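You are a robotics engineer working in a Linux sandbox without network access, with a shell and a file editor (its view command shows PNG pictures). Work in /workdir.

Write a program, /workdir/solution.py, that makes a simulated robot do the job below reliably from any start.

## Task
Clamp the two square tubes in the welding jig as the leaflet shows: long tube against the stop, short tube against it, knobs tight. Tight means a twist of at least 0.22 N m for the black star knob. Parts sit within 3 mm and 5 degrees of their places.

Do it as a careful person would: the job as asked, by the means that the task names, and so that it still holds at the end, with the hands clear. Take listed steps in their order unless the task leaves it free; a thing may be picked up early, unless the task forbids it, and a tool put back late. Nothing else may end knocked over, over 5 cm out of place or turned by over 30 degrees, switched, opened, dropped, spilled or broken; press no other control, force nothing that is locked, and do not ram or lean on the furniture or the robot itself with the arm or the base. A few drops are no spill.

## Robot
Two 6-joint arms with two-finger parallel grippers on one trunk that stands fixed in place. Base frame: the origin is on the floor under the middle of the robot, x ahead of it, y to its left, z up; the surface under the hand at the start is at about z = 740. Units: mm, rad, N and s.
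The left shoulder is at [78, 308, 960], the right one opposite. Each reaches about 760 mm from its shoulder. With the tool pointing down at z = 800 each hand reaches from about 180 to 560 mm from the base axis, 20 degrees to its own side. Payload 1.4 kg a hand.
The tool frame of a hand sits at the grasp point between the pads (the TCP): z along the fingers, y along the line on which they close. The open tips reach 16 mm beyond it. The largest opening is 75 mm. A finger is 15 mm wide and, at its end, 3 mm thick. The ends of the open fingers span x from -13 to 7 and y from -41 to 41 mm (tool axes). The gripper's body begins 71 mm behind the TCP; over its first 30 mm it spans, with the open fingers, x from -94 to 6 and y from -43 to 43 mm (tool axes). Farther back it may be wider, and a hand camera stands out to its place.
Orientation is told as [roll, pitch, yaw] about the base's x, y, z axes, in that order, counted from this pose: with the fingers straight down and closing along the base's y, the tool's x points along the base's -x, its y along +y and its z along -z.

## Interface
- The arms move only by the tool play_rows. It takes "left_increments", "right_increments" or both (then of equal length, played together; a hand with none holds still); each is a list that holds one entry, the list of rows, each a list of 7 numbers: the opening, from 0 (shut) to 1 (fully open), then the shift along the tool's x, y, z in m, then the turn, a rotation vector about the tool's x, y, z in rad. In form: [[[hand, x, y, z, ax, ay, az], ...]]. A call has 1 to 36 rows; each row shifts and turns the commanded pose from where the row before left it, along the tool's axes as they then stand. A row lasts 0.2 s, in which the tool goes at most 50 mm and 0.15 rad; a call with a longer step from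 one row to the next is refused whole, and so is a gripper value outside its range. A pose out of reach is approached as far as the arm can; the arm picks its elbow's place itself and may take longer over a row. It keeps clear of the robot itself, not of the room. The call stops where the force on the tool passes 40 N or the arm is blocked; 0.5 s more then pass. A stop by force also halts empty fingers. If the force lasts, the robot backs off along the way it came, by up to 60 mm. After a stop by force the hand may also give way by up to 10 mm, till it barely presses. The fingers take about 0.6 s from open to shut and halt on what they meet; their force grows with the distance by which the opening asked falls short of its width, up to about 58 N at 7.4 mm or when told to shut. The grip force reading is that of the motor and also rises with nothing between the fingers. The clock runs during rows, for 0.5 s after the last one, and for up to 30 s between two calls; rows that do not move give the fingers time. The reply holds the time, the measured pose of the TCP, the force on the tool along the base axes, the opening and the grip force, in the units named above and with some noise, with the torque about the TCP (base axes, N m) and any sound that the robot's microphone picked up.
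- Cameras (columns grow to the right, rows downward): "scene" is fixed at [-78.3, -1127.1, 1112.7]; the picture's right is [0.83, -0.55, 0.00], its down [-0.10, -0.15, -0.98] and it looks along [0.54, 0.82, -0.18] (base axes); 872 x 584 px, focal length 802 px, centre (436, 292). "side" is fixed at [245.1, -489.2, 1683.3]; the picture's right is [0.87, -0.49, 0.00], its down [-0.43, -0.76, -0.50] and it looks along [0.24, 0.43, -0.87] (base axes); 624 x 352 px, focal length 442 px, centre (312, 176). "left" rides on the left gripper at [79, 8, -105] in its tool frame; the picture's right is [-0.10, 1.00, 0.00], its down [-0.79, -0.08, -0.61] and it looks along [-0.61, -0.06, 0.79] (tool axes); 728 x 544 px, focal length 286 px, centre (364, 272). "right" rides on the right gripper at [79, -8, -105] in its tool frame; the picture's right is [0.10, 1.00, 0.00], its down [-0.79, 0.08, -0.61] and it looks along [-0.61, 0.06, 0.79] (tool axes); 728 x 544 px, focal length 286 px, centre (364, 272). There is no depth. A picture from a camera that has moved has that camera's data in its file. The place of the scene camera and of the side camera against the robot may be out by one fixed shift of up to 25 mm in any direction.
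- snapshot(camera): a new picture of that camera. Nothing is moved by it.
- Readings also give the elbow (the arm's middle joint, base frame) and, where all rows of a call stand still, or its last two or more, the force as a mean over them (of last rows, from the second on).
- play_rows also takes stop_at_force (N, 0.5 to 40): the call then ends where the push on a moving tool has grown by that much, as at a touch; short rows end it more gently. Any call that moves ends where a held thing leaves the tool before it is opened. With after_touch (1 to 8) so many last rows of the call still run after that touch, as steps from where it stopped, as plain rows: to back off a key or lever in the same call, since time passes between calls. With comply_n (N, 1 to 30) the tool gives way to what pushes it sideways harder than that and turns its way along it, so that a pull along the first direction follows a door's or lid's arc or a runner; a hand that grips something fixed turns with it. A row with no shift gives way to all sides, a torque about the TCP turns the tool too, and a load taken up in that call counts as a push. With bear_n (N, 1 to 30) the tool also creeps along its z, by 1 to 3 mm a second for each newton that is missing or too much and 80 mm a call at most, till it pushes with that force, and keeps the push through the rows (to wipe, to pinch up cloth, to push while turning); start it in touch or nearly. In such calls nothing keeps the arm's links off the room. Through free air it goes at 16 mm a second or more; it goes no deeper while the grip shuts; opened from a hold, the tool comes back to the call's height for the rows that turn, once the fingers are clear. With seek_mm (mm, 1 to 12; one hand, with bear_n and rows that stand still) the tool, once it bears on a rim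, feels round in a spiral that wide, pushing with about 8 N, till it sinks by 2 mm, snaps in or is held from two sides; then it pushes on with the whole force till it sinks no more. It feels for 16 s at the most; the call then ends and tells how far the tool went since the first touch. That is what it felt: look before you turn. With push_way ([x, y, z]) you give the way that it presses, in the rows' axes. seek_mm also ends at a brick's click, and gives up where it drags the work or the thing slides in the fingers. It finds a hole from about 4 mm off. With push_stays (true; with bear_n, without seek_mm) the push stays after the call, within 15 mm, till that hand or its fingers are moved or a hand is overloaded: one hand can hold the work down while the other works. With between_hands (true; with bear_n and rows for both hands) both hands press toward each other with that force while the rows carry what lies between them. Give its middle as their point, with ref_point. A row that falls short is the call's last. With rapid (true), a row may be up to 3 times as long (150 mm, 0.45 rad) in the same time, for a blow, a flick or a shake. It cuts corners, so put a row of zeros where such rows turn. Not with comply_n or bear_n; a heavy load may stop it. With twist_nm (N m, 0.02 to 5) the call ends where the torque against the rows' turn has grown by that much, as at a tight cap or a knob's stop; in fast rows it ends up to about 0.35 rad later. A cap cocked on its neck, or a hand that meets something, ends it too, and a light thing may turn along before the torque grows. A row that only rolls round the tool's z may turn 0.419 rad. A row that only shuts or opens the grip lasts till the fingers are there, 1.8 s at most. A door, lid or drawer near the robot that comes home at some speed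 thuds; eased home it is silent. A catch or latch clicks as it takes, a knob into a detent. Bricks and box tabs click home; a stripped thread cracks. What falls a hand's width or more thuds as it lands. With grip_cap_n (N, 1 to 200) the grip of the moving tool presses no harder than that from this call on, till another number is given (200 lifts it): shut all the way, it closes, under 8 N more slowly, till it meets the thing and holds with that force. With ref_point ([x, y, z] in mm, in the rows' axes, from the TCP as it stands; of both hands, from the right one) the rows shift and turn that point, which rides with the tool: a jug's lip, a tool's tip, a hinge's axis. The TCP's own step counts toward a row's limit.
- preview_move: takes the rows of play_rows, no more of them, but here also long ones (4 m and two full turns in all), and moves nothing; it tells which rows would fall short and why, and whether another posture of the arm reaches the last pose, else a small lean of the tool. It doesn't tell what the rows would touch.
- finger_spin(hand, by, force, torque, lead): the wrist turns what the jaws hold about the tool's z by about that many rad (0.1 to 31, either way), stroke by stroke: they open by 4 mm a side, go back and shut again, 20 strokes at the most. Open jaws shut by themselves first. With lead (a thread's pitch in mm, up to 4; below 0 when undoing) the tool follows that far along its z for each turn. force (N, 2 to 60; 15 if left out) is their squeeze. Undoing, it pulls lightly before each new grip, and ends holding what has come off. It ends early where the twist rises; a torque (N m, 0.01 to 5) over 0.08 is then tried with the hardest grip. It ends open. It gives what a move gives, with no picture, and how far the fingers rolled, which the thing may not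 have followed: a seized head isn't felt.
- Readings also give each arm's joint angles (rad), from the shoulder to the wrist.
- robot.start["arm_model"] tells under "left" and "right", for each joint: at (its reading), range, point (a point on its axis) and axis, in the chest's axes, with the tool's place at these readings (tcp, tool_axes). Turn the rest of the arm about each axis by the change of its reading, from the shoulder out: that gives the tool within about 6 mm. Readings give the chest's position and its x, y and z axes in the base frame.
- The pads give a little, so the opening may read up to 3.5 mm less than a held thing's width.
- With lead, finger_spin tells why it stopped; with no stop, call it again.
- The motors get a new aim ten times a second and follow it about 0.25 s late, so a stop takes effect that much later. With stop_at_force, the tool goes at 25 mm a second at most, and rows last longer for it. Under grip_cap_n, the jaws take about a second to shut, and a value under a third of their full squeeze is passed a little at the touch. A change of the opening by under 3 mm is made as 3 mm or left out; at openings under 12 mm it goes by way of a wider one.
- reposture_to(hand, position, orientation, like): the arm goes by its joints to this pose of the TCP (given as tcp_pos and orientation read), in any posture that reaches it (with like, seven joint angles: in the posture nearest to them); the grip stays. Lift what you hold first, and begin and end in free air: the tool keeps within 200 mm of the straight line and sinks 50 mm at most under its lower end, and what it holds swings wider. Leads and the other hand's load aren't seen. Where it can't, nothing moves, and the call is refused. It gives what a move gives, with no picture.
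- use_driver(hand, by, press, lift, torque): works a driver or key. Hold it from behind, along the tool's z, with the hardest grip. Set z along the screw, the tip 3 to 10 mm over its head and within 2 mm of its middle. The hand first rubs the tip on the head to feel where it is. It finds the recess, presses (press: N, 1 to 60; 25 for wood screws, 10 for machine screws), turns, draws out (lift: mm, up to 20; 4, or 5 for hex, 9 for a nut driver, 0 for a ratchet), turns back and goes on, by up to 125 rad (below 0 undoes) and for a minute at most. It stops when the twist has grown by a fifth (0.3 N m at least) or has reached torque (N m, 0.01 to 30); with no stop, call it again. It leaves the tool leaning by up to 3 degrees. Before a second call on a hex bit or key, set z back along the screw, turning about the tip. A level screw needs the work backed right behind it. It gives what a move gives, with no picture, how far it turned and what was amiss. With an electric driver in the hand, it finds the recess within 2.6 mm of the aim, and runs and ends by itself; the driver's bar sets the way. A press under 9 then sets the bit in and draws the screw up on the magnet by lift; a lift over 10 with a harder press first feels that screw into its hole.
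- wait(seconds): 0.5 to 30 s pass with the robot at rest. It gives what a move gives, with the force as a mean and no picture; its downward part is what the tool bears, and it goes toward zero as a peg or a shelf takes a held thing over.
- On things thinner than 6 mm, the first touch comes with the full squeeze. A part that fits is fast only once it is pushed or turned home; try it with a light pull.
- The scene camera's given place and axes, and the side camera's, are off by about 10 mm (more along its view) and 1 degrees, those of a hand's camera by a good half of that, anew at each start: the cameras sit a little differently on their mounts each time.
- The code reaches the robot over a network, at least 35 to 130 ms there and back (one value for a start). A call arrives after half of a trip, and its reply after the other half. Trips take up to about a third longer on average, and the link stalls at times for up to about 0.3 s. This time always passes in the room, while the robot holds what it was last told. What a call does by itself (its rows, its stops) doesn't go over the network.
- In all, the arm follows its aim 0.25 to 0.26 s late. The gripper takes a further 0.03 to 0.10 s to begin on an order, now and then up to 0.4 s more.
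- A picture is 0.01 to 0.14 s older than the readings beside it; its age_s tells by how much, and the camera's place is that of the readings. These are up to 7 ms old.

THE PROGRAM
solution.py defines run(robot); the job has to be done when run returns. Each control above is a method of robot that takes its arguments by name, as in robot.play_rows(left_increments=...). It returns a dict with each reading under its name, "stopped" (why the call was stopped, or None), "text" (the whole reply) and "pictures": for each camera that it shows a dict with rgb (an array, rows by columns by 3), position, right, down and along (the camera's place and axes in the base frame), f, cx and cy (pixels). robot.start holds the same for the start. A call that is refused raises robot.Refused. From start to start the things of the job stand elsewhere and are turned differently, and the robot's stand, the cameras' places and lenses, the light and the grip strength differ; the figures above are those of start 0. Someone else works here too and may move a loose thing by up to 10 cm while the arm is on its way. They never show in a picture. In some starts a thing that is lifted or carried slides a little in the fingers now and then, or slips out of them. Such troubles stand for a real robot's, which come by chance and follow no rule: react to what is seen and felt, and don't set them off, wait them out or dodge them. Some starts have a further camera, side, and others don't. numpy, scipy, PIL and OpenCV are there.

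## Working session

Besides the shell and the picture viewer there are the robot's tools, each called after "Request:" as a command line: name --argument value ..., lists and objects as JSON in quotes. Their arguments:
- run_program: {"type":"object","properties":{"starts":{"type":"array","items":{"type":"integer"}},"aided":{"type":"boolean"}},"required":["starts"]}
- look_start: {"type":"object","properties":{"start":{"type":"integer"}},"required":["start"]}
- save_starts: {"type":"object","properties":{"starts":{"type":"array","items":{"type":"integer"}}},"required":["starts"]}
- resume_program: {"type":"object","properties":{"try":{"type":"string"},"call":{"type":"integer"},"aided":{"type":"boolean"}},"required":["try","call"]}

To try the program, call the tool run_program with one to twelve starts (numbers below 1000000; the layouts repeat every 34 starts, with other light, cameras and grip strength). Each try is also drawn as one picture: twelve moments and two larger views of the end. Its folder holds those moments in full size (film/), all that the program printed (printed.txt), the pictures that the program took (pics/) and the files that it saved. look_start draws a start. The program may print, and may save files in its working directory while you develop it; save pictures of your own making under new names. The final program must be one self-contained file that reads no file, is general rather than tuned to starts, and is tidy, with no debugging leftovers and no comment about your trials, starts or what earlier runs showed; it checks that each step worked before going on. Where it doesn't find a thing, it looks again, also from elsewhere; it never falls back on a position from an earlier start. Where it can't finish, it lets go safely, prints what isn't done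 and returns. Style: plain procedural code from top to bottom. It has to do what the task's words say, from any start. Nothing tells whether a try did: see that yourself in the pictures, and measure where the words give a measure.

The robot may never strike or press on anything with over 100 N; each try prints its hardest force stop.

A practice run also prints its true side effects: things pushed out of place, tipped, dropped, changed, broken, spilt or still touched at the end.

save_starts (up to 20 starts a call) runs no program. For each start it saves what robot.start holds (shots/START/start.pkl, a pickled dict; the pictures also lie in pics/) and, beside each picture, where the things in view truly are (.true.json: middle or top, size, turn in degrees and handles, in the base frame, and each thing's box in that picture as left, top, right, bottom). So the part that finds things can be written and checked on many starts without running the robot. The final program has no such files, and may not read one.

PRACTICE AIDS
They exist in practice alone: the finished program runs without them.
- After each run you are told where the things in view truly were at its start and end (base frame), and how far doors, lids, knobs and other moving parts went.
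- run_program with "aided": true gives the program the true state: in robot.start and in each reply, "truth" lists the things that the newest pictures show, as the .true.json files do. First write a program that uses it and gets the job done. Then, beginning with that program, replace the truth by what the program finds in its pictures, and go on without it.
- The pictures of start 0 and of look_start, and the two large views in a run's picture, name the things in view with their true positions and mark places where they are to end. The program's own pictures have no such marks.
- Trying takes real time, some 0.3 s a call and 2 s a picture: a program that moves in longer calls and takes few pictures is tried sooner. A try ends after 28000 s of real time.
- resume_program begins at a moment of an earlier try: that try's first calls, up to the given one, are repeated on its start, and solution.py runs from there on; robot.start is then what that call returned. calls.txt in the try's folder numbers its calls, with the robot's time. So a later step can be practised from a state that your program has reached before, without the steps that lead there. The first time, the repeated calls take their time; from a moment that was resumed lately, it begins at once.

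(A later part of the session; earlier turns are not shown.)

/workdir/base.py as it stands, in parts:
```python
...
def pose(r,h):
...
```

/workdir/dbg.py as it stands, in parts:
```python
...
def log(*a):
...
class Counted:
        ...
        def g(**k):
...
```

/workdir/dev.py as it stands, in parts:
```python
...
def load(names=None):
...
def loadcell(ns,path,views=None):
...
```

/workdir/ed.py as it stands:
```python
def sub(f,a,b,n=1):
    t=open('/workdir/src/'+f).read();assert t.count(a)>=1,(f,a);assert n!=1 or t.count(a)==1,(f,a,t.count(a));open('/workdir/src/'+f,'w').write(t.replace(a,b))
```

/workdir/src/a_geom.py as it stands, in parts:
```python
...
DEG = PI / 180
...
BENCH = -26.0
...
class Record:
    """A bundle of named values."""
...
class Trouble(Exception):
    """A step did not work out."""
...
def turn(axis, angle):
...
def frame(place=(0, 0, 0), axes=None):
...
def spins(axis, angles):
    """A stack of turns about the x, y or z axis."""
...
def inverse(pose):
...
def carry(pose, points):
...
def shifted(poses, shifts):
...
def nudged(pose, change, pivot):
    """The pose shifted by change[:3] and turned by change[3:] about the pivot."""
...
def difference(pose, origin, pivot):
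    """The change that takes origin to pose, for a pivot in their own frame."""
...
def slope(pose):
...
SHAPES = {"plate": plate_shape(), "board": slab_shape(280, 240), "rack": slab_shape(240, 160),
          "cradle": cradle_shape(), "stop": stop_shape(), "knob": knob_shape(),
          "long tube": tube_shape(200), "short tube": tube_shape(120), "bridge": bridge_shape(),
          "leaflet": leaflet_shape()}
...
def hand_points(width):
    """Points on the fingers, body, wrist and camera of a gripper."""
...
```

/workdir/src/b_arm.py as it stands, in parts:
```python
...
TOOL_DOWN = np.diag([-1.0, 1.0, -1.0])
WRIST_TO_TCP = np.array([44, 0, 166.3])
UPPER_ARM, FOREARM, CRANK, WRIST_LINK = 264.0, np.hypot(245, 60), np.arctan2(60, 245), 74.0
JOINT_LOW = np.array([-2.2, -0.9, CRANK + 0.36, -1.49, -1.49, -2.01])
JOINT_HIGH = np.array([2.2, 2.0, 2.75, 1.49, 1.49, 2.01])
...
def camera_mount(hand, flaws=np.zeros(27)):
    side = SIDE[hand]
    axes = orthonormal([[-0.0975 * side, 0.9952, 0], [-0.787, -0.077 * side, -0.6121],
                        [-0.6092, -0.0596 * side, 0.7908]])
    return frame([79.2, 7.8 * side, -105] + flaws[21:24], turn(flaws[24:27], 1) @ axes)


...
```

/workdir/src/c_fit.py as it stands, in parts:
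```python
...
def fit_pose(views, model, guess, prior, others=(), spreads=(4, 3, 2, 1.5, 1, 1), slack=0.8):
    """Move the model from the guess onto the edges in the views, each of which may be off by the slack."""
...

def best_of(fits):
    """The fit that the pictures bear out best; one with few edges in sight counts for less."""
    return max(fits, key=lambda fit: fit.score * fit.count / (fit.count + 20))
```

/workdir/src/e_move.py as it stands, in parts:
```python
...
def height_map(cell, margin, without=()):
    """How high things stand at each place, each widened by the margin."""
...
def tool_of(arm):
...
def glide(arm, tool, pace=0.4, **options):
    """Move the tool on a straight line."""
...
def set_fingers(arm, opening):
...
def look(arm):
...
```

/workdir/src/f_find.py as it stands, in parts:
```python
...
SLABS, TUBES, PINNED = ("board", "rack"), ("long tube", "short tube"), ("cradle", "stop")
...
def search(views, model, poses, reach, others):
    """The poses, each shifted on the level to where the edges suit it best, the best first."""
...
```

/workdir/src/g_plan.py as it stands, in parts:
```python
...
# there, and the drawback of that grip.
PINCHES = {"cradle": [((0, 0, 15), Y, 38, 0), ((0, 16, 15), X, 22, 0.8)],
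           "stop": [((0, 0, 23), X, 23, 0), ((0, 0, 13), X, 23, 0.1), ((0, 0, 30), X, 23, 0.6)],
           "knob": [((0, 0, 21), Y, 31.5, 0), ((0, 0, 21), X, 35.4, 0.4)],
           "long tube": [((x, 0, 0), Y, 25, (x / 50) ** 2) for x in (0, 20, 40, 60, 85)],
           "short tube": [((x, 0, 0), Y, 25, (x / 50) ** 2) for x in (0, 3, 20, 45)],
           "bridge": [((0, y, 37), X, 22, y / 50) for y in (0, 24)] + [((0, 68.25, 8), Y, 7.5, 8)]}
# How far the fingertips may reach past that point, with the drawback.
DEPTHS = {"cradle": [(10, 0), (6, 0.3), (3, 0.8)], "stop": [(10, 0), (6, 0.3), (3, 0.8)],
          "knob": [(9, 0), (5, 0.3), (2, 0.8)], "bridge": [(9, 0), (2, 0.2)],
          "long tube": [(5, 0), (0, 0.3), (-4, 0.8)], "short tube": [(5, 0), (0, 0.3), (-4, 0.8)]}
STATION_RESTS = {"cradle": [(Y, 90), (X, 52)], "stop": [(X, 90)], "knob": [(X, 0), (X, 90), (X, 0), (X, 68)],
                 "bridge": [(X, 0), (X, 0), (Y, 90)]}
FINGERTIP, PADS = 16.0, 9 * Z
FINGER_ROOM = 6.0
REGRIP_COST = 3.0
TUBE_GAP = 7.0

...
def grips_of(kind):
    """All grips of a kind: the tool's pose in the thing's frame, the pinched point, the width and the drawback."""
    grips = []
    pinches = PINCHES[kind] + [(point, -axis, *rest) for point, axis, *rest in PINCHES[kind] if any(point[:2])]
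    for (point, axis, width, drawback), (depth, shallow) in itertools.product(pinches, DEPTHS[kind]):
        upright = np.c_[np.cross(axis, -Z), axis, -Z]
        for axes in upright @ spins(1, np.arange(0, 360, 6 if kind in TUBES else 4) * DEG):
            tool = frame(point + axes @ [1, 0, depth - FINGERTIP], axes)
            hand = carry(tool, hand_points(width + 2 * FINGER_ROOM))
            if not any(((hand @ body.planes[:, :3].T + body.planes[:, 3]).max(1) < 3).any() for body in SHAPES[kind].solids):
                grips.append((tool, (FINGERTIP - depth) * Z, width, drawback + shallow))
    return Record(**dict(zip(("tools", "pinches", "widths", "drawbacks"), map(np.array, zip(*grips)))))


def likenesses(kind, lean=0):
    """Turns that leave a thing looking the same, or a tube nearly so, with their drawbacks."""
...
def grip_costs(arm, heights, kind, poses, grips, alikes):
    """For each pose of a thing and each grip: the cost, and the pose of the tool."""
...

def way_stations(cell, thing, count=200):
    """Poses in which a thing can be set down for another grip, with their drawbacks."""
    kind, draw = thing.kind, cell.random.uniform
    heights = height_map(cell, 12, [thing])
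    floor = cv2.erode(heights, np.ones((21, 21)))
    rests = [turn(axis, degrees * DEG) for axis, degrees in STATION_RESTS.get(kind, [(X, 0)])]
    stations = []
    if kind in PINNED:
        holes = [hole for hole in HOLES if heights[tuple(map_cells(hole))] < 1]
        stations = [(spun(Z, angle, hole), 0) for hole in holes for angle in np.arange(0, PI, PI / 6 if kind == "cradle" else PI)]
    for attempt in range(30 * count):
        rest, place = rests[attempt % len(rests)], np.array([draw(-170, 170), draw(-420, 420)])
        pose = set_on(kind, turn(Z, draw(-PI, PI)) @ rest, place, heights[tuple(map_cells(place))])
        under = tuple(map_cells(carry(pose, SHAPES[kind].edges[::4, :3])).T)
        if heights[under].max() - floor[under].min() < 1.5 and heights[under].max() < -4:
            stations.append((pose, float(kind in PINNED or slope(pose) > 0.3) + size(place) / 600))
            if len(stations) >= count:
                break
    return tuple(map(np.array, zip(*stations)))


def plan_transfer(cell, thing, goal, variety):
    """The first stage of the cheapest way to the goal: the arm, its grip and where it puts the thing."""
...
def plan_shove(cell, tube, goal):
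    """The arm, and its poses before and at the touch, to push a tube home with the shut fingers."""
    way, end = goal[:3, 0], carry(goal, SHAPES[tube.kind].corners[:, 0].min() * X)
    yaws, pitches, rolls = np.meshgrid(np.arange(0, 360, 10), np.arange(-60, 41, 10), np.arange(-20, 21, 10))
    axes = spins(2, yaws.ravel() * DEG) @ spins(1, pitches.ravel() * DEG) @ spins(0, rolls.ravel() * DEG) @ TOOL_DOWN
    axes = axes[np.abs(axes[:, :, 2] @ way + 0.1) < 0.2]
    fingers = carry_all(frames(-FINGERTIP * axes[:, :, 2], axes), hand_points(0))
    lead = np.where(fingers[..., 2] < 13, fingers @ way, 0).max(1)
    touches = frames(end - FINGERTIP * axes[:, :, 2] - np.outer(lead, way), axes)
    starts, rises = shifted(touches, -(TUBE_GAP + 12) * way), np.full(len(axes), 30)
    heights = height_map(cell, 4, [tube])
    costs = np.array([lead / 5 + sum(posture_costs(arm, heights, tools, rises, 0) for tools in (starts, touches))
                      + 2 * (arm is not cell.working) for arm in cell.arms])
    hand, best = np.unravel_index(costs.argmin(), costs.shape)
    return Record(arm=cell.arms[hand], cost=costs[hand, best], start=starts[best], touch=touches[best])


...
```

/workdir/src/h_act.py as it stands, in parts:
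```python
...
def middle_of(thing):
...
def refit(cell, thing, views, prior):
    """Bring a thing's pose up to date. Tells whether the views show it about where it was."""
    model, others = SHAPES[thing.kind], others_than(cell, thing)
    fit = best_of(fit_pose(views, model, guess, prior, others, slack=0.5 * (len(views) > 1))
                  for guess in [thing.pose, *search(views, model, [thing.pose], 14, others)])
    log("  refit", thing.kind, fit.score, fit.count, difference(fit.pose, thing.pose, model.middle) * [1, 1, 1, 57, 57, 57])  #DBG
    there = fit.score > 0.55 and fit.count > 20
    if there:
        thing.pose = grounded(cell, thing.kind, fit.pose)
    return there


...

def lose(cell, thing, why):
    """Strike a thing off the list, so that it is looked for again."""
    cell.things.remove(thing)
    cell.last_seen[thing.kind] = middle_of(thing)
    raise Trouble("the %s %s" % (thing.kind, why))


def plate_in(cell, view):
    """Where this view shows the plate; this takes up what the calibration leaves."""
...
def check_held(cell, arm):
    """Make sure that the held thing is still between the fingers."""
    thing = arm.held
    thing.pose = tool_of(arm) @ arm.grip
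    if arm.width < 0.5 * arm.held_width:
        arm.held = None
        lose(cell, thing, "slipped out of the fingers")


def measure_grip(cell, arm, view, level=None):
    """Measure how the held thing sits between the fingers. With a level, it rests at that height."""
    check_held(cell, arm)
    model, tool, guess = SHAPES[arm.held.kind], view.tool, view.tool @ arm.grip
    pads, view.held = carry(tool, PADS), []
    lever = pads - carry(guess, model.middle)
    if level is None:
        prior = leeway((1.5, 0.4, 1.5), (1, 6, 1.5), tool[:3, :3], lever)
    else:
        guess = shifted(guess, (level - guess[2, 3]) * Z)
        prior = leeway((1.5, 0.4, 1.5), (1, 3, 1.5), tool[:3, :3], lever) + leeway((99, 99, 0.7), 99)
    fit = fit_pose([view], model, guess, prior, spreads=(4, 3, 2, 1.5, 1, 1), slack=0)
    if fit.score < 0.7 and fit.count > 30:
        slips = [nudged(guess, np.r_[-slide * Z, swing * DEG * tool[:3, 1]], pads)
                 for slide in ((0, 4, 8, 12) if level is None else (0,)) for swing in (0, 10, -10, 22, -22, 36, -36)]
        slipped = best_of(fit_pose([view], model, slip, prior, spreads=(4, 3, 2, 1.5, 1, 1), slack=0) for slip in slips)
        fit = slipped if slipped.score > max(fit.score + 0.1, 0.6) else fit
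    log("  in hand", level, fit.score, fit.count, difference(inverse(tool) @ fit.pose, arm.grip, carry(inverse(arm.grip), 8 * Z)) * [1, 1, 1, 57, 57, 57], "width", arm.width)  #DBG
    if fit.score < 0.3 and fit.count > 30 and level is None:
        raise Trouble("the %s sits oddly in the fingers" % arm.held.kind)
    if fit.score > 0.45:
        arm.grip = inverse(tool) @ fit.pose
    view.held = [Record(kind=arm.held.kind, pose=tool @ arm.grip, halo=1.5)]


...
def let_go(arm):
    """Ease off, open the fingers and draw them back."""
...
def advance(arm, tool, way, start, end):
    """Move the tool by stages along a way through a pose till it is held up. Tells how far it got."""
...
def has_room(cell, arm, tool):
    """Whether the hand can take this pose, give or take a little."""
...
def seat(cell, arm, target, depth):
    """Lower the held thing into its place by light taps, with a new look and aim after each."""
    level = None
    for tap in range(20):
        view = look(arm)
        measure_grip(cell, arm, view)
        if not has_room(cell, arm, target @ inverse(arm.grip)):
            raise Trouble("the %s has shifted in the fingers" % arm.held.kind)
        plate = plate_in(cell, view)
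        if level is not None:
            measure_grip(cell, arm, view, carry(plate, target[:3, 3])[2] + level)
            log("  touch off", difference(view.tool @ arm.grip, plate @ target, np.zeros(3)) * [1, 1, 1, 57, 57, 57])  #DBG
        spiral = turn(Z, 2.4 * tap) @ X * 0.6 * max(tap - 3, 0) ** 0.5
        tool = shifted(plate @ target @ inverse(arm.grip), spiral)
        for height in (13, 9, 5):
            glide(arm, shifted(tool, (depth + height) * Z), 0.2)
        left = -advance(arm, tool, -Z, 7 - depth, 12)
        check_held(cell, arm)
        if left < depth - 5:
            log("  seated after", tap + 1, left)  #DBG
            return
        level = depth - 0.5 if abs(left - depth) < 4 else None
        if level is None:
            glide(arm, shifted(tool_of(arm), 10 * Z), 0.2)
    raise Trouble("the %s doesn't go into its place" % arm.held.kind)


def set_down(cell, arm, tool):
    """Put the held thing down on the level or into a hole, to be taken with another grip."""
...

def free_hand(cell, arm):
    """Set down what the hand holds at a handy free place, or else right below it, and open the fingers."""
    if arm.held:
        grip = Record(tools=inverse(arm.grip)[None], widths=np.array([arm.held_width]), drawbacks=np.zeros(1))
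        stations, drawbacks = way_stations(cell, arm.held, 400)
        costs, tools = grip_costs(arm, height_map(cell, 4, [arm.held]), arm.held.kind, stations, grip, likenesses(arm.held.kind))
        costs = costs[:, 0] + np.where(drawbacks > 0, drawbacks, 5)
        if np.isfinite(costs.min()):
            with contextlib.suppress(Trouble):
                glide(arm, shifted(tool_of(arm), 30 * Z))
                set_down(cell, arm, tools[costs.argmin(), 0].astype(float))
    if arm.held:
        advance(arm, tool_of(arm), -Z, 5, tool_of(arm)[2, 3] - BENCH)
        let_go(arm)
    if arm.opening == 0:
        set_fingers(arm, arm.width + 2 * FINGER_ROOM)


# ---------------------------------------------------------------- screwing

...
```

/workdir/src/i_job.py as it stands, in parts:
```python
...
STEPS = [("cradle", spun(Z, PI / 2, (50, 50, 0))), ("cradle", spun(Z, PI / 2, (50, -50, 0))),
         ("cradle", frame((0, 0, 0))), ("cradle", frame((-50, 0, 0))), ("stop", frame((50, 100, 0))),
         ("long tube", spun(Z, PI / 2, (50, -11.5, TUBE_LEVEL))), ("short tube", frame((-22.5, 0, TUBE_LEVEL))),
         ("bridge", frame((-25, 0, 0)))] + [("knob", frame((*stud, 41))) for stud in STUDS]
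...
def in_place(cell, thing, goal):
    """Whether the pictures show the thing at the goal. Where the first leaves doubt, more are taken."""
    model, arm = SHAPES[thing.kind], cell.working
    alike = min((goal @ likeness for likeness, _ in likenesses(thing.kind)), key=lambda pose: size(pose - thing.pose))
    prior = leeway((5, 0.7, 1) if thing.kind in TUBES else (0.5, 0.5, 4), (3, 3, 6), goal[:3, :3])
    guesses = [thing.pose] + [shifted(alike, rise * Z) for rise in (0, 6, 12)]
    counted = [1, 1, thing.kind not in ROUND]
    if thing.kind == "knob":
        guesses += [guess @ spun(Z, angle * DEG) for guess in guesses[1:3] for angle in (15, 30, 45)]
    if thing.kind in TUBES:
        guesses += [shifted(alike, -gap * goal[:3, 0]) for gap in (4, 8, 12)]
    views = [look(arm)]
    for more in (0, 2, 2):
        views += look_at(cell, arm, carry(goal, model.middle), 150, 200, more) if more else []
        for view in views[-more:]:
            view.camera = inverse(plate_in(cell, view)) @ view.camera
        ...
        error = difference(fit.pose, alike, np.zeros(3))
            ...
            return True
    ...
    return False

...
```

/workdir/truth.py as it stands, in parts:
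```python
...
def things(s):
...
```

```bash
cd /workdir && cp -r src src_026 && cat > p27.py <<'EOF'
from ed import sub
# 1, 2: grips
sub('g_plan.py','''PINCHES = {"cradle": [((0, 0, 15), Y, 38, 0), ((0, 16, 15), X, 22, 0.8)],
           "stop": [((0, 0, 23), X, 23, 0), ((0, 0, 13), X, 23, 0.1), ((0, 0, 30), X, 23, 0.6)],
           "knob": [((0, 0, 21), Y, 31.5, 0), ((0, 0, 21), X, 35.4, 0.4)],''','''PINCHES = {"cradle": [((0, 0, 15), Y, 38, 0), ((0, 16, 15), X, 22, 0.8), ((0, 0, -4), Z, 24, 8)],
           "stop": [((0, 0, 23), X, 23, 0), ((0, 0, 13), X, 23, 0.1), ((0, 0, 30), X, 23, 0.6), ((0, 0, 9), Z, 50, 8)],
           "knob": [((0, 0, 21), Y, 31.5, 0), ((0, 0, 21), X, 35.4, 0.4), ((0, 0, 14), Z, 28, 8)],''')
sub('g_plan.py','''+ [((0, 68.25, 8), Y, 7.5, 8)]}''','''+ [((0, 68.25, 8), Y, 7.5, 8), ((0, 0, 37), Z, 8, 8)]}''')
sub('g_plan.py','''    grips = []
    pinches = PINCHES[kind] + [(point, -axis, *rest) for point, axis, *rest in PINCHES[kind] if any(point[:2])]
    for (point, axis, width, drawback), (depth, shallow) in itertools.product(pinches, DEPTHS[kind]):
        upright = np.c_[np.cross(axis, -Z), axis, -Z]
        for axes in upright @ spins(1, np.arange(0, 360, 6 if kind in TUBES else 4) * DEG):
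            tool = frame(point + axes @ [1, 0, depth - FINGERTIP], axes)
            hand = carry(tool, hand_points(width + 2 * FINGER_ROOM))
            if not any(((hand @ body.planes[:, :3].T + body.planes[:, 3]).max(1) < 3).any() for body in SHAPES[kind].solids):
                grips.append((tool, (FINGERTIP - depth) * Z, width, drawback + shallow))
''','''    model, grips = SHAPES[kind], []
    flipped = [(point, -axis, *rest) for point, axis, *rest in PINCHES[kind] if any(point[:2]) or axis[2]]
    for (point, axis, width, drawback), (depth, shallow) in itertools.product(PINCHES[kind] + flipped, DEPTHS[kind]):
        ahead = X if axis[2] else -Z
        for axes in np.c_[np.cross(axis, ahead), axis, ahead] @ spins(1, np.arange(0, 360, 6 if kind in TUBES else 4) * DEG):
            tool = frame(point + axes @ [1, 0, depth - FINGERTIP], axes)
            hand = carry(tool, hand_points(width + 2 * FINGER_ROOM))
            to_lens = np.linalg.norm(model.edges[:, :3] - carry(tool, LENS), axis=1).min()
            if not any(((hand @ body.planes[:, :3].T + body.planes[:, 3]).max(1) < 3).any() for body in model.solids):
                grips.append((tool, (FINGERTIP - depth) * Z, width, drawback + shallow + max(70 - to_lens, 0) / 12))
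''')
sub('b_arm.py','''WRIST_TO_TCP = np.array([44, 0, 166.3])
''','''WRIST_TO_TCP = np.array([44, 0, 166.3])
LENS = np.array([79.2, 0, -105])
''')
sub('b_arm.py','''frame([79.2, 7.8 * side, -105] + flaws[21:24],''','''frame(LENS + 7.8 * side * Y + flaws[21:24],''')
# 4
sub('g_plan.py','TUBE_GAP = 7.0','TUBE_GAP = 14.0')
sub('g_plan.py','-(TUBE_GAP + 12) * way','-(TUBE_GAP + 20) * way')
sub('i_job.py','for gap in (4, 8, 12)]','for gap in (4, 8, 12, 16)]')
# 5
sub('c_fit.py','''def best_of(fits):
    """The fit that the pictures bear out best; one with few edges in sight counts for less."""
    return max(fits, key=lambda fit: fit.score * fit.count / (fit.count + 20))
''','''def merit(fit):
    """How well the pictures bear a fit out; one with few edges in sight counts for less."""
    return fit.score * fit.count / (fit.count + 20)


def best_of(fits):
    return max(fits, key=merit)
''')
sub('h_act.py','''    fit = best_of(fit_pose(views, model, guess, prior, others, slack=0.5 * (len(views) > 1))
                  for guess in [thing.pose, *search(views, model, [thing.pose], 14, others)])
''','''    fit, *moved = [fit_pose(views, model, guess, prior, others, slack=0.5 * (len(views) > 1))
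                   for guess in [thing.pose, *search(views, model, [thing.pose], 14, others)]]
    fit = best_of([fit] + [other for other in moved if merit(other) > merit(fit) + 0.04])
''')
# 3
sub('h_act.py','''    fit = fit_pose([view], model, guess, prior, spreads=(4, 3, 2, 1.5, 1, 1), slack=0)
    if fit.score < 0.7 and fit.count > 30:
        slips = [nudged(guess, np.r_[-slide * Z, swing * DEG * tool[:3, 1]], pads)
                 for slide in ((0, 4, 8, 12) if level is None else (0,)) for swing in (0, 10, -10, 22, -22, 36, -36)]
        slipped = best_of(fit_pose([view], model, slip, prior, spreads=(4, 3, 2, 1.5, 1, 1), slack=0) for slip in slips)
        fit = slipped if slipped.score > max(fit.score + 0.1, 0.6) else fit
''','''    fit = fit_pose([view], model, guess, prior, slack=0)
    if merit(fit) < 0.7:
        slipped = best_of(fit_pose([view], model, slip, prior, spreads=spreads, slack=0)
                          for slip, spreads in slips_of(model, guess, tool, level is None))
        fit = slipped if slipped.score > 0.6 and merit(slipped) > merit(fit) + 0.08 else fit
''')
sub('h_act.py','''def measure_grip(''','''def slips_of(model, pose, tool, hanging):
    """Poses that a held thing may have slipped into, each with the widths of the search for its edges."""
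    across, along = tool[:3, 1], pose[:3, np.ptp(model.corners, axis=0).argmax()]
    along = along - (along @ across) * across
    changes = [(-sink * Z, swing, (4, 3, 2, 1.5, 1, 1)) for sink in ((0, 4, 8, 12) if hanging else (0,))
               for swing in (0, 10, -10, 22, -22, 36, -36)]
    if model.radius > 50:
        changes += [(slide * along, swing, (12, 8, 6, 4, 3, 2, 1.5, 1, 1)) for slide in range(-40, 41, 8) for swing in (0, 6, -6)]
    return [(nudged(pose, np.r_[shift, swing * DEG * across], carry(tool, PADS)), spreads) for shift, swing, spreads in changes]


def measure_grip(''')
sub('h_act.py','''    pads, view.held = carry(tool, PADS), []
    lever = pads - carry(guess, model.middle)
''','''    lever, view.held = carry(tool, PADS) - carry(guess, model.middle), []
''')
# 6
sub('h_act.py','''    level = None
    for tap in range(20):
        view = look(arm)
        measure_grip(cell, arm, view)
        if not has_room(cell, arm, target @ inverse(arm.grip)):
            raise Trouble("the %s has shifted in the fingers" % arm.held.kind)
        plate = plate_in(cell, view)
        if level is not None:
            measure_grip(cell, arm, view, carry(plate, target[:3, 3])[2] + level)
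            log("  touch off", difference(view.tool @ arm.grip, plate @ target, np.zeros(3)) * [1, 1, 1, 57, 57, 57])  #DBG
        spiral = turn(Z, 2.4 * tap) @ X * 0.6 * max(tap - 3, 0) ** 0.5
        tool = shifted(plate @ target @ inverse(arm.grip), spiral)
''','''    left = np.inf
    for tap in range(20):
        view = look(arm)
        measure_grip(cell, arm, view)
        place = plate_in(cell, view) @ target
        log("  seen at", left, difference(view.tool @ arm.grip, place, np.zeros(3)) * [1, 1, 1, 57, 57, 57])  #DBG
        if left < depth - 2 and (view.tool @ arm.grip - place)[2, 3] < depth - 4.5:
            return
        if not has_room(cell, arm, target @ inverse(arm.grip)):
            raise Trouble("the %s has shifted in the fingers" % arm.held.kind)
        if left < depth + 4:
            measure_grip(cell, arm, view, place[2, 3] + depth - 0.5)
            log("  touch off", difference(view.tool @ arm.grip, place, np.zeros(3)) * [1, 1, 1, 57, 57, 57])  #DBG
        spiral = turn(Z, 2.4 * tap) @ X * 0.6 * max(tap - 3, 0) ** 0.5
        tool = shifted(place @ inverse(arm.grip), spiral)
''')
sub('h_act.py','''        level = depth - 0.5 if abs(left - depth) < 4 else None
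        if level is None:
''','''        if left >= depth + 4:
''')
# 7
sub('g_plan.py','''def way_stations(cell, thing, count=200):
    """Poses in which a thing can be set down for another grip, with their drawbacks."""''','''def way_stations(cell, thing, count=200, rests=None):
    """Poses in which a thing can be set down for another grip, with their drawbacks."""''')
sub('g_plan.py','''    rests = [turn(axis, degrees * DEG) for axis, degrees in STATION_RESTS.get(kind, [(X, 0)])]''','''    rests = rests or [turn(axis, degrees * DEG) for axis, degrees in STATION_RESTS.get(kind, [(X, 0)])]''')
sub('h_act.py','''    if arm.held:
        grip = Record(tools=inverse(arm.grip)[None], widths=np.array([arm.held_width]), drawbacks=np.zeros(1))
        stations, drawbacks = way_stations(cell, arm.held, 400)
        costs, tools = grip_costs(arm, height_map(cell, 4, [arm.held]), arm.held.kind, stations, grip, likenesses(arm.held.kind))
        costs = costs[:, 0] + np.where(drawbacks > 0, drawbacks, 5)
        if np.isfinite(costs.min()):
            with contextlib.suppress(Trouble):
                glide(arm, shifted(tool_of(arm), 30 * Z))
                set_down(cell, arm, tools[costs.argmin(), 0].astype(float))
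    if arm.held:
        advance(arm, tool_of(arm), -Z, 5, tool_of(arm)[2, 3] - BENCH)
        let_go(arm)
''','''    thing = arm.held
    for rests in (None, [(tool_of(arm) @ arm.grip)[:3, :3]]) if thing else ():
        grip = Record(tools=inverse(arm.grip)[None], widths=np.array([arm.held_width]), drawbacks=np.zeros(1))
        stations, drawbacks = way_stations(cell, thing, 400, rests)
        costs, tools = grip_costs(arm, height_map(cell, 4, [thing]), thing.kind, stations, grip, likenesses(thing.kind))
        costs = costs[:, 0] + np.where(drawbacks > 0, drawbacks, 5)
        if arm.held and np.isfinite(costs.min()):
            with contextlib.suppress(Trouble):
                glide(arm, shifted(tool_of(arm), 30 * Z))
                set_down(cell, arm, tools[costs.argmin(), 0].astype(float))
    if arm.held:
        advance(arm, tool_of(arm), -Z, 5, tool_of(arm)[2, 3] - BENCH)
        let_go(arm)
    if thing in cell.things:
        forget(cell, thing)
''')
sub('h_act.py','''def lose(cell, thing, why):
    """Strike a thing off the list, so that it is looked for again."""
    cell.things.remove(thing)
    cell.last_seen[thing.kind] = middle_of(thing)
    raise''','''def forget(cell, thing):
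    """Strike a thing off the list, so that it is looked for again."""
    cell.things.remove(thing)
    cell.last_seen[thing.kind] = middle_of(thing)


def lose(cell, thing, why):
    forget(cell, thing)
    raise''')
EOF
python3 p27.py && cat src/f_find.py && cat t11.py t37.py
```

```text
# ---------------------------------------------------------------- finding the things

# For each kind: weights of log red, green and blue that set it off from the wood, the size
# of its patch from above, and the levels at which that patch is looked for.
LOOKS = {"board": (None, (280, 240), (-8,)), "rack": (None, (240, 160), (-8,)),
         "bridge": ((2, -4, 2), (144, 22), (4, 28)), "long tube": ((-3, 0, 3), (200, 25), (-10, 4)),
         "short tube": ((-3, 0, 3), (120, 25), (-10, 4)), "cradle": ((-0.8, 0, 0.8), (22, 22), (-14, 2)),
         "stop": ((1.4, 0, -1.4), (18, 18), (-14, 8)), "knob": ((-1.1, -0.7, 0.6), (26, 26), (-14, -4, 12))}
STOCK = {"board": 1, "rack": 1, "bridge": 1, "cradle": 4, "stop": 1, "long tube": 1, "short tube": 1, "knob": 2}
SLABS, TUBES, PINNED = ("board", "rack"), ("long tube", "short tube"), ("cradle", "stop")
SUPPORTS, ROUND = ("plate",) + SLABS, ("stop", "knob")
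WORK_LOW, WORK_HIGH = np.array([-290.0, -580.0]), np.array([330.0, 580.0])

# The ways a thing can lie on a level, as turns from upright in degrees.
RESTS = {"board": [(X, 0)], "rack": [(X, 0)], "long tube": [(X, 0)], "short tube": [(X, 0)],
         "bridge": [(X, 0), (Y, 90), (Y, 180)],
         "cradle": [(X, 0), (X, 52), (X, 90), (Y, 90), (X, 180)],
         "stop": [(X, 0), (X, 90), (X, 180)],
         "knob": [(X, 0), (X, 68), (X, 90), (X, 180)]}


def top_view(views, z, low, high, step):
    """The median colour over the views at each place of a level, and where enough views tell it."""
    places = np.stack(np.meshgrid(np.arange(low[0], high[0], step), np.arange(low[1], high[1], step), [z],
                                  indexing="ij"), -1)[:, :, 0].astype(np.float32)
    layers, counts = [], 0
    for view in views:
        flat, valid = flatten(view, z, low, high, step)
        distance = np.linalg.norm(places - view.camera[:3, 3].astype(np.float32), axis=-1)
        valid &= distance < min(500, 2.1 * (view.camera[2, 3] - z))
        layers.append(np.where(valid[..., None], flat, 255).astype(np.uint8))
        counts = counts + valid
    ordered = np.sort(layers, axis=0)
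    middle = [np.take_along_axis(ordered, np.maximum(k, 0)[None, ..., None], 0)[0] for k in ((counts - 1) // 2, counts // 2)]
    return np.mean(middle, axis=0).astype(np.uint8), counts >= 2


def patch_kernel(patch, angle, step, border):
    """A filter for the mean within a rectangle, less the mean in a border around it if it has one."""
    reach = int((np.hypot(*patch) / 2 + 2 * border) / step)
    offsets = np.stack(np.meshgrid(*[np.arange(-reach, reach + 1) * step] * 2, indexing="ij"), -1)
    outside = (np.abs(offsets @ turn(Z, angle)[:2, :2]) - np.array(patch) / 2).max(-1)
    inner, outer = outside < 0, (outside > border) & (outside < 2 * border)
    return (inner / inner.sum() - 0.7 * outer / max(outer.sum(), 1)).astype(np.float32)


def rims(colours):
    """A picture whose sum over a patch counts the patch's rim where it is lighter than the outside."""
    slopes = np.array(np.gradient(cv2.GaussianBlur(np.log(colours[..., 1] + np.float32(12)), (0, 0), 1.2)))
    slopes /= np.hypot(*slopes) + 0.06
    return -np.gradient(slopes[0], axis=0) - np.gradient(slopes[1], axis=1)


def roughness(colours):
    """How much each place looks like a spot or a corner, not like a plain face or a straight edge."""
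    logs = cv2.GaussianBlur(np.log(colours + np.float32(12)), (0, 0), 0.7)
    return np.sqrt(np.abs(sum(cv2.cornerMinEigenVal(logs[..., k], 5) for k in range(3))))


def clear_of(things, valid, low, step):
    """The valid places of a top view that lie clear of the things."""
    taken = np.uint8(~valid)
    for thing in things:
        cells = ((carry(thing.pose, SHAPES[thing.kind].corners)[:, :2] - low) / step).round().astype(np.int32)
        cv2.fillConvexPoly(taken, cv2.convexHull(cells[:, ::-1]), 1)
    return cv2.dilate(taken, np.ones((7, 7))) == 0


def likely_places(cell, kind, top_views, low, step):
    """Places and headings where a patch of the kind's colour lies, the clearest first.

    A knob at the bench's edge is as dark as the floor behind it, so rough spots count as well.
    """
    weights, patch, levels = LOOKS[kind]
    parts = [thing for thing in cell.things if thing.kind not in SUPPORTS and kind not in SLABS]
    responses, angles = [], np.arange(0, PI, 2 * DEG) if max(patch) > 50 else [0.0]
    for z in levels:
        colours, valid = top_views(z)
        if kind in SLABS:
            tint, border = 20 * rims(colours), 0
        else:
            contrast = np.log((colours + np.float32(12)) / (cv2.medianBlur(colours, 41) + np.float32(12)))
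            tint, border = np.log1p(np.maximum(contrast @ np.float32(weights), 0)), 10
        if kind in TUBES:
            glaring_wood = (colours[..., 0] > 240) & (colours[..., 2] < 228)
            tint *= ~glaring_wood
        if kind == "knob":
            tint = np.maximum(tint, 3 * roughness(colours) * clear_of(cell.things, valid, low, step))
        tint *= clear_of(parts, valid, low, step)
        responses.append([cv2.filter2D(tint, -1, patch_kernel(patch, angle, step, border)) for angle in angles])
    responses = np.max(responses, axis=0)
    response = cv2.GaussianBlur(responses.max(0), (0, 0), 1)
    rows, columns = np.nonzero((response == cv2.dilate(response, np.ones((9, 9)))) & (response > 0.12))
    order = np.argsort(-response[rows, columns])
    return [(low + step * np.array([i, j]), angles[responses[:, i, j].argmax()]) for i, j in zip(rows[order], columns[order])]


def distance_from(thing, place):
    """How far a place lies outside the thing's footprint; below zero within it."""
    outline = cv2.convexHull(carry(thing.pose, SHAPES[thing.kind].corners)[:, :2].astype(np.float32))
    return -cv2.pointPolygonTest(outline, (float(place[0]), float(place[1])), True)


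def top_of(support):
    return carry(support.pose, SLAB * Z * (support.kind in SLABS))[2]


def resting_axes(kind, angle):
    """The ways in which a thing can lie on a level, and whether its own z then stands plumb."""
    for axis, degrees in RESTS[kind]:
        if max(LOOKS[kind][1]) > 50:
            headings = angle + np.array([-3, 0, 3]) * DEG - PI / 2 * (kind == "bridge")
            headings = np.r_[headings, headings + PI] if degrees == 90 else headings
        elif degrees % 180 == 0:
            headings = {"cradle": np.arange(0, 180, 12), "stop": [0], "knob": [0, 15, 30, 45]}[kind] * np.array(DEG)
        else:
            headings = np.arange(0, 360, 15) * DEG
        for axes in spins(2, headings) @ turn(axis, degrees * DEG):
            yield axes, degrees % 180 == 0


def set_on(kind, axes, place, level):
    """The pose of a thing with its middle over a place and its lowest corner on a level."""
    model = SHAPES[kind]
    return frame([*(place[:2] - (axes @ model.middle)[:2]), level - (model.corners @ axes[2]).min()], axes)


def resting_poses(cell, kind, place, angle):
    """The poses in which a thing could lie, stick in a hole or lean on an edge at about this place."""
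    radius = SHAPES[kind].radius
    supports = [(thing, distance_from(thing, place)) for thing in cell.things
                if thing.kind in SUPPORTS and kind not in SLABS]
    tops = [top_of(thing) for thing, distance in supports if distance < 8]
    levels = tops + [BENCH] * all(distance > -8 for _, distance in supports)
    hinges = []
    for support, distance in supports:
        if abs(distance) < radius and kind not in PINNED:
            outward = max((sign * support.pose[:3, axis] for axis in (0, 1) for sign in (-1, 1)),
                          key=lambda way: place @ way[:2] - (carry(support.pose, SHAPES[support.kind].corners) @ way).max())
            hinges.append(np.cross(Z, outward))
    poses = []
    for axes, level in resting_axes(kind, angle):
        poses += [set_on(kind, axes, place, z) for z in levels]
        if level and kind in PINNED and axes[2, 2] > 0:
            poses += [frame([*place, z], axes) for z in tops]
        for hinge, lean in itertools.product(hinges * level, np.array([6, 10, 14, 19, 25]) * DEG):
            poses.append(set_on(kind, turn(hinge, lean) @ axes, place, BENCH))
            if kind in TUBES:
                poses.append(set_on(kind, turn(np.sign(hinge @ axes[:, 1]) * axes[:, 1], lean) @ axes, place, BENCH))
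    return poses


def edge_field(view, middle, radius):
    """Around a place in a picture, the clarity of edges as vectors at twice their angle."""
    pixel, depth = project(view, middle)
    scale = view.focal / depth
    half = int(min(1.6 * radius * scale, 700)) + 12
    corner = np.round(pixel) - half
    crop = cv2.warpAffine(view.image, np.c_[np.eye(2), -corner], (2 * half, 2 * half), borderMode=cv2.BORDER_REPLICATE)
    roots = cv2.GaussianBlur(np.sqrt(crop + np.float32(50)), (0, 0), 0.7)
    across, down = (cv2.Sobel(roots, -1, *order, scale=0.25) for order in ((1, 0), (0, 1)))
    energy = (across ** 2 + down ** 2).mean(2)
    field = np.dstack([(across ** 2 - down ** 2).mean(2), 2 * (across * down).mean(2)]) / (energy[..., None] + 0.4)
    return cv2.GaussianBlur(field, (0, 0), 1.1 * scale), corner


def search(views, model, poses, reach, others):
    """The poses, each shifted on the level to where the edges suit it best, the best first."""
    steps = np.arange(-reach, reach + 1, 2.0)
    shifts = np.stack(np.meshgrid(steps, steps, [0]), -1).reshape(-1, 3)
    fields = [edge_field(view, carry(poses[0], model.middle), model.radius + 2 * reach) for view in views]
    ranked = []
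    for pose in poses:
        total, count = np.zeros(len(shifts)), 0
        for view, (field, corner) in zip(views, fields):
            edges = visible_edges(view, model, pose, others)
            edges = edges[::len(edges) // 70 + 1]
            if len(edges):
                points = carry(pose, edges[:, :3])
                along = unit(project(view, points + 0.1 * edges[:, 3:6] @ pose[:3, :3].T)[0] - project(view, points)[0])
                wanted = np.c_[along[:, 1] ** 2 - along[:, 0] ** 2, -2 * along[:, 0] * along[:, 1]]
                total += (sample(field, project(view, points + shifts[:, None])[0] - corner) * wanted).sum((1, 2))
                count += len(edges)
        ranked.append((total.max() / (count + 30), shifted(pose, shifts[total.argmax()])))
    return [pose for _, pose in sorted(ranked, key=lambda entry: -entry[0])]


def best_views(views, place, others, count):
    """The views that show a place largest, and from different sides."""
    probes = place + np.array([[0, 0, 0], [12, 0, 0], [-12, 0, 0], [0, 12, 0], [0, -12, 0]])
    left = [view for view in views if in_sight(view, probes, others).sum() >= 4]
    chosen = []
    while left and len(chosen) < count:
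        sights = np.array([view.camera[:3, 3] - place for view in left])
        novelty = np.min([np.linalg.norm(unit(sights) - other, axis=1) for other in
                          [-Z] + [unit(view.camera[:3, 3] - place) for view in chosen]], axis=0)
        chosen.append(left.pop(np.argmax(np.minimum(novelty + 0.1, 0.7) * np.abs(sights[:, 2]) ** 0.5 / np.sum(sights ** 2, axis=1))))
    return chosen


def tint_of(views, kind, pose, others):
    """How much more of the kind's colour the views show on a pose than around it."""
    model, weights = SHAPES[kind], np.array(LOOKS[kind][0])
    inner = carry(pose, model.core)
    ring = circle(max(LOOKS[kind][1]) / 2 + 22, inner[:, 2].min(), carry(pose, model.middle))
    differences = [0.0]
    for view in views:
        on, off = (points[in_sight(view, points, others)] for points in (inner, ring))
        if len(on) and len(off):
            on, off = (np.log(sample(view.image, project(view, points)[0][None])[0] + 12) @ weights for points in (on, off))
            differences.append(np.mean(on) - np.percentile(off, 30))
    return float(np.median(differences[1:] or differences))


def rest_leeway(kind):
    return leeway((6, 6, 0.7), (0.3, 0.3, 4)) if kind in SLABS else leeway((4, 4, 2), (5, 5, 10))


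def gap_under(cell, points):
    """How far the lowest of the points lies above the bench, the plate or the slab under it."""
    levels = np.full(len(points), BENCH)
    for support in cell.things:
        if support.kind in SUPPORTS:
            offsets = np.abs(carry(inverse(support.pose), points)) - SHAPES[support.kind].corners.max(0)
            levels[offsets[:, :2].max(1) < 0] = top_of(support)
    return (points[:, 2] - levels).min()


def grounded(cell, kind, pose):
    """The pose raised or lowered by the little that it takes to rest on a level or in a hole."""
    gap = gap_under(cell, carry(pose, SHAPES[kind].edges[:, :3]))
    if kind in PINNED and slope(pose) < 0.8 and gap < 0:
        gap = gap_under(cell, pose[None, :3, 3])
    return shifted(pose, -gap * Z) if abs(gap) < 7 and kind not in SLABS else pose


def jostled(cell, views, model, guesses):
    """Poses that suit the edges better than the guesses, for a thing that is propped up in some odd way."""
    extents = np.ptp(model.corners, axis=0)
    swings = np.minimum(25 / np.sqrt(extents @ extents - extents ** 2), 0.35)
    for spread in (1, 1, 0.6, 0.3):
        draws = cell.random.normal(size=(120, 4)) * spread * np.r_[8, swings]
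        tried = [shifted(guess @ nudged(np.eye(4), np.r_[0, 0, 0, draw[1:]], model.middle), draw[0] * Z)
                 for guess, draw in zip(itertools.cycle(guesses), draws)]
        guesses = search(views, model, guesses + tried, 10, cell.things)[:8]
    return guesses


def identify(cell, views, kind, place, angle, odd):
    """The thing of this kind that lies at about a place, or None where the views don't bear it out."""
    model, large = SHAPES[kind], max(LOOKS[kind][1]) > 50

    def fitted(guesses):
        return [fit_pose(chosen, model, guess, rest_leeway(kind), cell.things, (3, 2, 2, 1.5, 1, 1)) for guess in guesses]

    for _ in range(2):
        chosen = best_views(views, np.r_[place, 25], [], 8 if large else 5)
        if len(chosen) < 2:
            return None
        guesses = search(chosen, model, resting_poses(cell, kind, place, angle), 16, cell.things)[:8]
        fit = best_of(fitted(jostled(cell, chosen, model, guesses) if odd else guesses))
        if large:
            fit = best_of([fit, *fitted(search(chosen, model, [fit.pose], 24, cell.things))])
        tint = 1.0 if kind in SLABS else tint_of(chosen, kind, fit.pose, cell.things)
        log("   cand", kind, odd, place, "score", fit.score, fit.count, "tint", tint, carry(fit.pose, model.middle), slope(fit.pose) / DEG)  #DBG
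        pose = grounded(cell, kind, fit.pose)
        plausible = kind in SLABS or tint > 0.25 and gap_under(cell, carry(pose, model.core)) > -2
        if plausible and fit.score > (0.7 if kind in TUBES else 0.64):
            return Record(kind=kind, pose=pose, halo=-1.0 if kind in SLABS else 1.5, placed=False)
        if fit.score < 0.4 or tint < 0.25:
            break
        place = carry(fit.pose, model.middle)[:2]
    return None


def detect(cell, views, low=WORK_LOW, high=WORK_HIGH):
    """Add the things that are still missing, as far as these views show them: first those that lie flat."""
    step = 2.5
    top_views = functools.lru_cache(lambda z: top_view(views, z, low, high, step))

    def is_free(kind, place):
        return all(distance_from(thing, place) > 2 for thing in cell.things if thing.kind not in SUPPORTS or kind in SLABS)

    for odd, kind in itertools.product((False, True), STOCK):
        tries = 2 if odd else 8
        for place, angle in likely_places(cell, kind, top_views, low, step) if missing(cell, kind) else []:
            if missing(cell, kind) and tries and is_free(kind, place):
                thing = identify(cell, views, kind, place, angle, odd)
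                if thing and is_free(kind, carry(thing.pose, SHAPES[kind].middle)):
                    cell.things.append(thing)
                else:
                    tries -= 1


def missing(cell, kind):
    return STOCK[kind] - sum(thing.kind == kind for thing in cell.things)
from dev import *
ns=load();globals().update(ns)
verbose='-v' in sys.argv
if not verbose:ns['log']=lambda *a:None
for path in [a for a in sys.argv[1:] if a!='-v']:
    s=int(path.split('start')[1].strip('/'))
    c=loadcell(ns,f'{path}/cell.pkl');recal(ns,c);vs=c.views[:51];del c.views
    c.things=[Record(kind="plate",pose=np.eye(4),halo=0.),Record(kind='leaflet',pose=np.eye(4),halo=-60.)];t=time.time()
    detect(c,vs);out=[]
    for slab in [t for t in c.things if t.kind in SLABS]:refit(c,slab,best_views(vs,middle_of(slab),[],8),rest_leeway(slab.kind))
    for k,p,yaw,tilt in truth(s):
        m=[t for t in c.things if t.kind==k]
        if not m:out.append(k+' MISSING');continue
        b=min(m,key=lambda t:size(carry(t.pose,SHAPES[k].middle)-p));d=size(carry(b.pose,SHAPES[k].middle)-p);e=slope(b.pose)/DEG-tilt
        if k in TUBES:e=(e+45)%90-45
        if d>5 or abs(e)>5:out.append('%s %.1f/%.0f'%(k,d,e))
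    print(s,'%.0fs'%(time.time()-t),' | '.join(out),flush=True)
from dev import *
ns=load();globals().update(ns)
ims=[]
for run,st,iv in (('026_start16',205,67),('026_start21',207,67),('026_start10',249,76)):
    c=loadcell(ns,f'runs/{run}/state{st}.pkl',True);T=[t for t in c.things if t.kind=='long tube'][0];c.working=c.arms[0]
    g=STEPS[5][1];p=plan_transfer(c,T,shifted(g,-7*g[:3,0]),0);v=c.views[iv];m=SHAPES['long tube'];print(run,p.cost,inverse(p.grip)[:3,3])
    guess=v.tool@p.grip;lever=carry(v.tool,PADS)-carry(guess,m.middle);prior=leeway((3,.4,3),(1,6,1.5),v.tool[:3,:3],lever);fs=[]
    for d in range(-8,49,8):
        t=time.time();f=fit_pose([v],m,guess@frame(d*X),prior,spreads=(12,8,6,4,3,2,1.5,1,1),slack=0);fs.append(f);print('  ',d,round(f.score,2),f.count,difference(inverse(guess)@f.pose,np.eye(4),np.zeros(3))*[1,1,1,57,57,57],round(time.time()-t,3))
    ims.append(overlay(ns,v,[(m,best_of(fs).pose)],k=2)[:800,480:1000])
cv2.imwrite('o.png',np.hstack(ims))
```

```bash
cd /workdir && cat > p28.py <<'EOF'
import re
s=open('src/h_act.py').read()
a=s.index('def free_hand');b=s.index('# ---------------------------------------------------------------- screwing')
s=s[:a]+'''def put_aside(cell, arm, rests=None):
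    """Set the held thing down at a handy free place, if there is one."""
    thing = arm.held
    grip = Record(tools=inverse(arm.grip)[None], widths=np.array([arm.held_width]), drawbacks=np.zeros(1))
    stations, drawbacks = way_stations(cell, thing, 400, rests)
    costs, tools = grip_costs(arm, height_map(cell, 4, [thing]), thing.kind, stations, grip, likenesses(thing.kind))
    costs = costs[:, 0] + np.where(drawbacks > 0, drawbacks, 5)
    if np.isfinite(costs.min()):
        with contextlib.suppress(Trouble):
            glide(arm, shifted(tool_of(arm), 30 * Z))
            set_down(cell, arm, tools[costs.argmin(), 0].astype(float))


def free_hand(cell, arm):
    """Open the fingers. What they hold is set down first: flat, else as it hangs, else right below."""
    if arm.held:
        put_aside(cell, arm)
    thing = arm.held
    if arm.held:
        put_aside(cell, arm, [(tool_of(arm) @ arm.grip)[:3, :3]])
    if arm.held:
        advance(arm, tool_of(arm), -Z, 5, tool_of(arm)[2, 3] - BENCH)
        let_go(arm)
    if thing in cell.things:
        forget(cell, thing)
    if arm.opening == 0:
        set_fingers(arm, arm.width + 2 * FINGER_ROOM)


'''+s[b:]
open('src/h_act.py','w').write(s)
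EOF
python3 p28.py && cat > t38.py <<'EOF'
from dev import *
ns=load();globals().update(ns)
for k in PINCHES:
    t=time.time();g=grips_of(k);print(k,len(g.tools),np.unique(g.widths,return_counts=True),'%.1fs'%(time.time()-t),np.percentile(g.drawbacks,[0,25,50,75,100]))
c=loadcell(ns,'runs/026_start23/state212.pkl');c.working=c.arms[0]
for t in c.things:print(t.kind,t.placed,t.pose[:3,3],slope(t.pose)/DEG)
for t in c.things:
    if t.kind=='cradle' and not t.placed:
        t0=time.time();p=plan_transfer(c,t,STEPS[3][1],0);print(p.cost,p.arm.hand,p.direct,p.width,np.arcsin(p.tool[2,:2])/DEG,p.target[:3,3],slope(p.target)/DEG,time.time()-t0)
EOF
python3 t38.py; ls runs/026_start23; (python3 t11.py runs/026_start{7,10,12,14,16} > t11a.txt & python3 t11.py runs/026_start{18,19,20,21,23} > t11b.txt; wait; cat t11a.txt t11b.txt)
```

```text
cradle 810 (array([22, 38]), array([540, 270])) 0.3s [0.  0.8 0.8 1.1 1.6]
stop 1350 (array([23, 50]), array([810, 540])) 0.2s [0.  0.4 0.9 8.3 8.8]
knob 1080 (array([28. , 31.5, 35.4]), array([540, 270, 270])) 0.3s [0.   0.62 4.6  8.3  8.8 ]
long tube 1194 (array([25]), array([1194])) 0.1s [0.   0.94 1.44 2.89 7.18]
short tube 1176 (array([25]), array([1176])) 0.1s [0.   0.3  0.8  0.96 3.86]
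bridge 856 (array([ 7.5,  8. , 22. ]), array([224, 200, 432])) 0.2s [0.   0.48 3.31 8.2  8.42]
plate True [0. 0. 0.] 0.0
leaflet True [0. 0. 0.] 0.0
board False [ -36.23 -295.91  -26.38] 0.08392724703008941
rack False [-19.89 259.26 -25.73] 0.03053709835114614
bridge False [ -56.13 -296.23   -7.75] 0.9297405209978978
cradle True [0. 0. 0.] 0.0
cradle True [ 50. -50.   0.] 0.0
cradle True [50. 50.  0.] 0.0
long tube False [ 142.13 -239.98   -0.43] 7.278584776272305
short tube False [   8.46 -296.45    4.9 ] 1.8029860867049128
knob False [-137.69 -360.25   -8.01] 0.15470261905281885
knob False [-148.29 -213.46   -7.99] 0.25760022988646997
stop False [137.85 244.57 -14.51] 89.71495051301982
calls.txt
cell.pkl
film
film.png
log.txt
pics
printed.txt
solution.py
state105.pkl
state125.pkl
state176.pkl
state196.pkl
state204.pkl
state212.pkl
state220.pkl
state228.pkl
state236.pkl
state244.pkl
state252.pkl
state260.pkl
state268.pkl
state276.pkl
views.pkl
7 18s 
10 19s 
12 19s 
14 33s knob 199.7/-90
16 22s 
18 19s 
19 19s 
20 19s 
21 20s 
23 19s 
```

```bash
cd /workdir && python3 - <<'EOF'
from ed import sub
sub('g_plan.py','((0, 0, -4), Z, 24, 8)','((0, 16, 12), Z, 24, 8)')
EOF
sed -i 's/state212/state220/' t38.py && python3 t38.py; grep -n "cand knob" runs/026_start14/log.txt | head -20; grep -n "checkpoint" runs/026_start14/log.txt | head -3
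```

```text
cradle 842 (array([22, 24, 38]), array([540,  32, 270])) 0.3s [0.  0.8 0.8 1.6 8.8]
stop 1350 (array([23, 50]), array([810, 540])) 0.2s [0.  0.4 0.9 8.3 8.8]
knob 1080 (array([28. , 31.5, 35.4]), array([540, 270, 270])) 0.3s [0.   0.62 4.6  8.3  8.8 ]
long tube 1194 (array([25]), array([1194])) 0.1s [0.   0.94 1.44 2.89 7.18]
short tube 1176 (array([25]), array([1176])) 0.1s [0.   0.3  0.8  0.96 3.86]
bridge 856 (array([ 7.5,  8. , 22. ]), array([224, 200, 432])) 0.2s [0.   0.48 3.31 8.2  8.42]
plate True [0. 0. 0.] 0.0
leaflet True [0. 0. 0.] 0.0
board False [ -36.23 -295.91  -26.38] 0.08392724703008941
rack False [-19.89 259.26 -25.73] 0.03053709835114614
bridge False [ -56.13 -296.23   -7.75] 0.9297405209978978
cradle True [0. 0. 0.] 0.0
cradle True [ 50. -50.   0.] 0.0
cradle True [50. 50.  0.] 0.0
long tube False [ 142.13 -239.98   -0.43] 7.278584776272305
short tube False [   8.46 -296.45    4.9 ] 1.8029860867049128
knob False [-137.69 -360.25   -8.01] 0.15470261905281885
knob False [-148.29 -213.46   -7.99] 0.25760022988646997
stop False [137.8  244.57 -14.51] 89.3380726458822
40:   cand knob False [-130.  -197.5] score 0.8 648 tint 1.14 [-126.3  -196.8     5.25] 0.42
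41:   cand knob False [ -95.  -112.5] score 0.36 291 tint 0.0 [ -80.02 -120.92  -11.91] 70.94
42:   cand knob False [-95.  -37.5] score 0.34 222 tint 0.0 [-85.1  -41.21 -11.24] 91.0
43:   cand knob False [-95.  55.] score 0.36 369 tint 0.0 [-84.57  38.62 -11.4 ] 87.26
44:   cand knob False [-227.5 -372.5] score 0.64 690 tint 0.38 [-234.44 -367.35   -9.35] 89.69
45:   cand knob False [-234.44 -367.35] score 0.65 678 tint 0.38 [-234.35 -367.45   -9.2 ] 89.47
48:== checkpoint 105 ready t 158.0 84.5 views 51 MB 406 cpu 48.36
63:== checkpoint 125 cradle t 220.1 84.5 views 54 MB 406 cpu 50.15
78:== checkpoint 145 cradle t 250.0 84.5 views 57 MB 406 cpu 51.47
```

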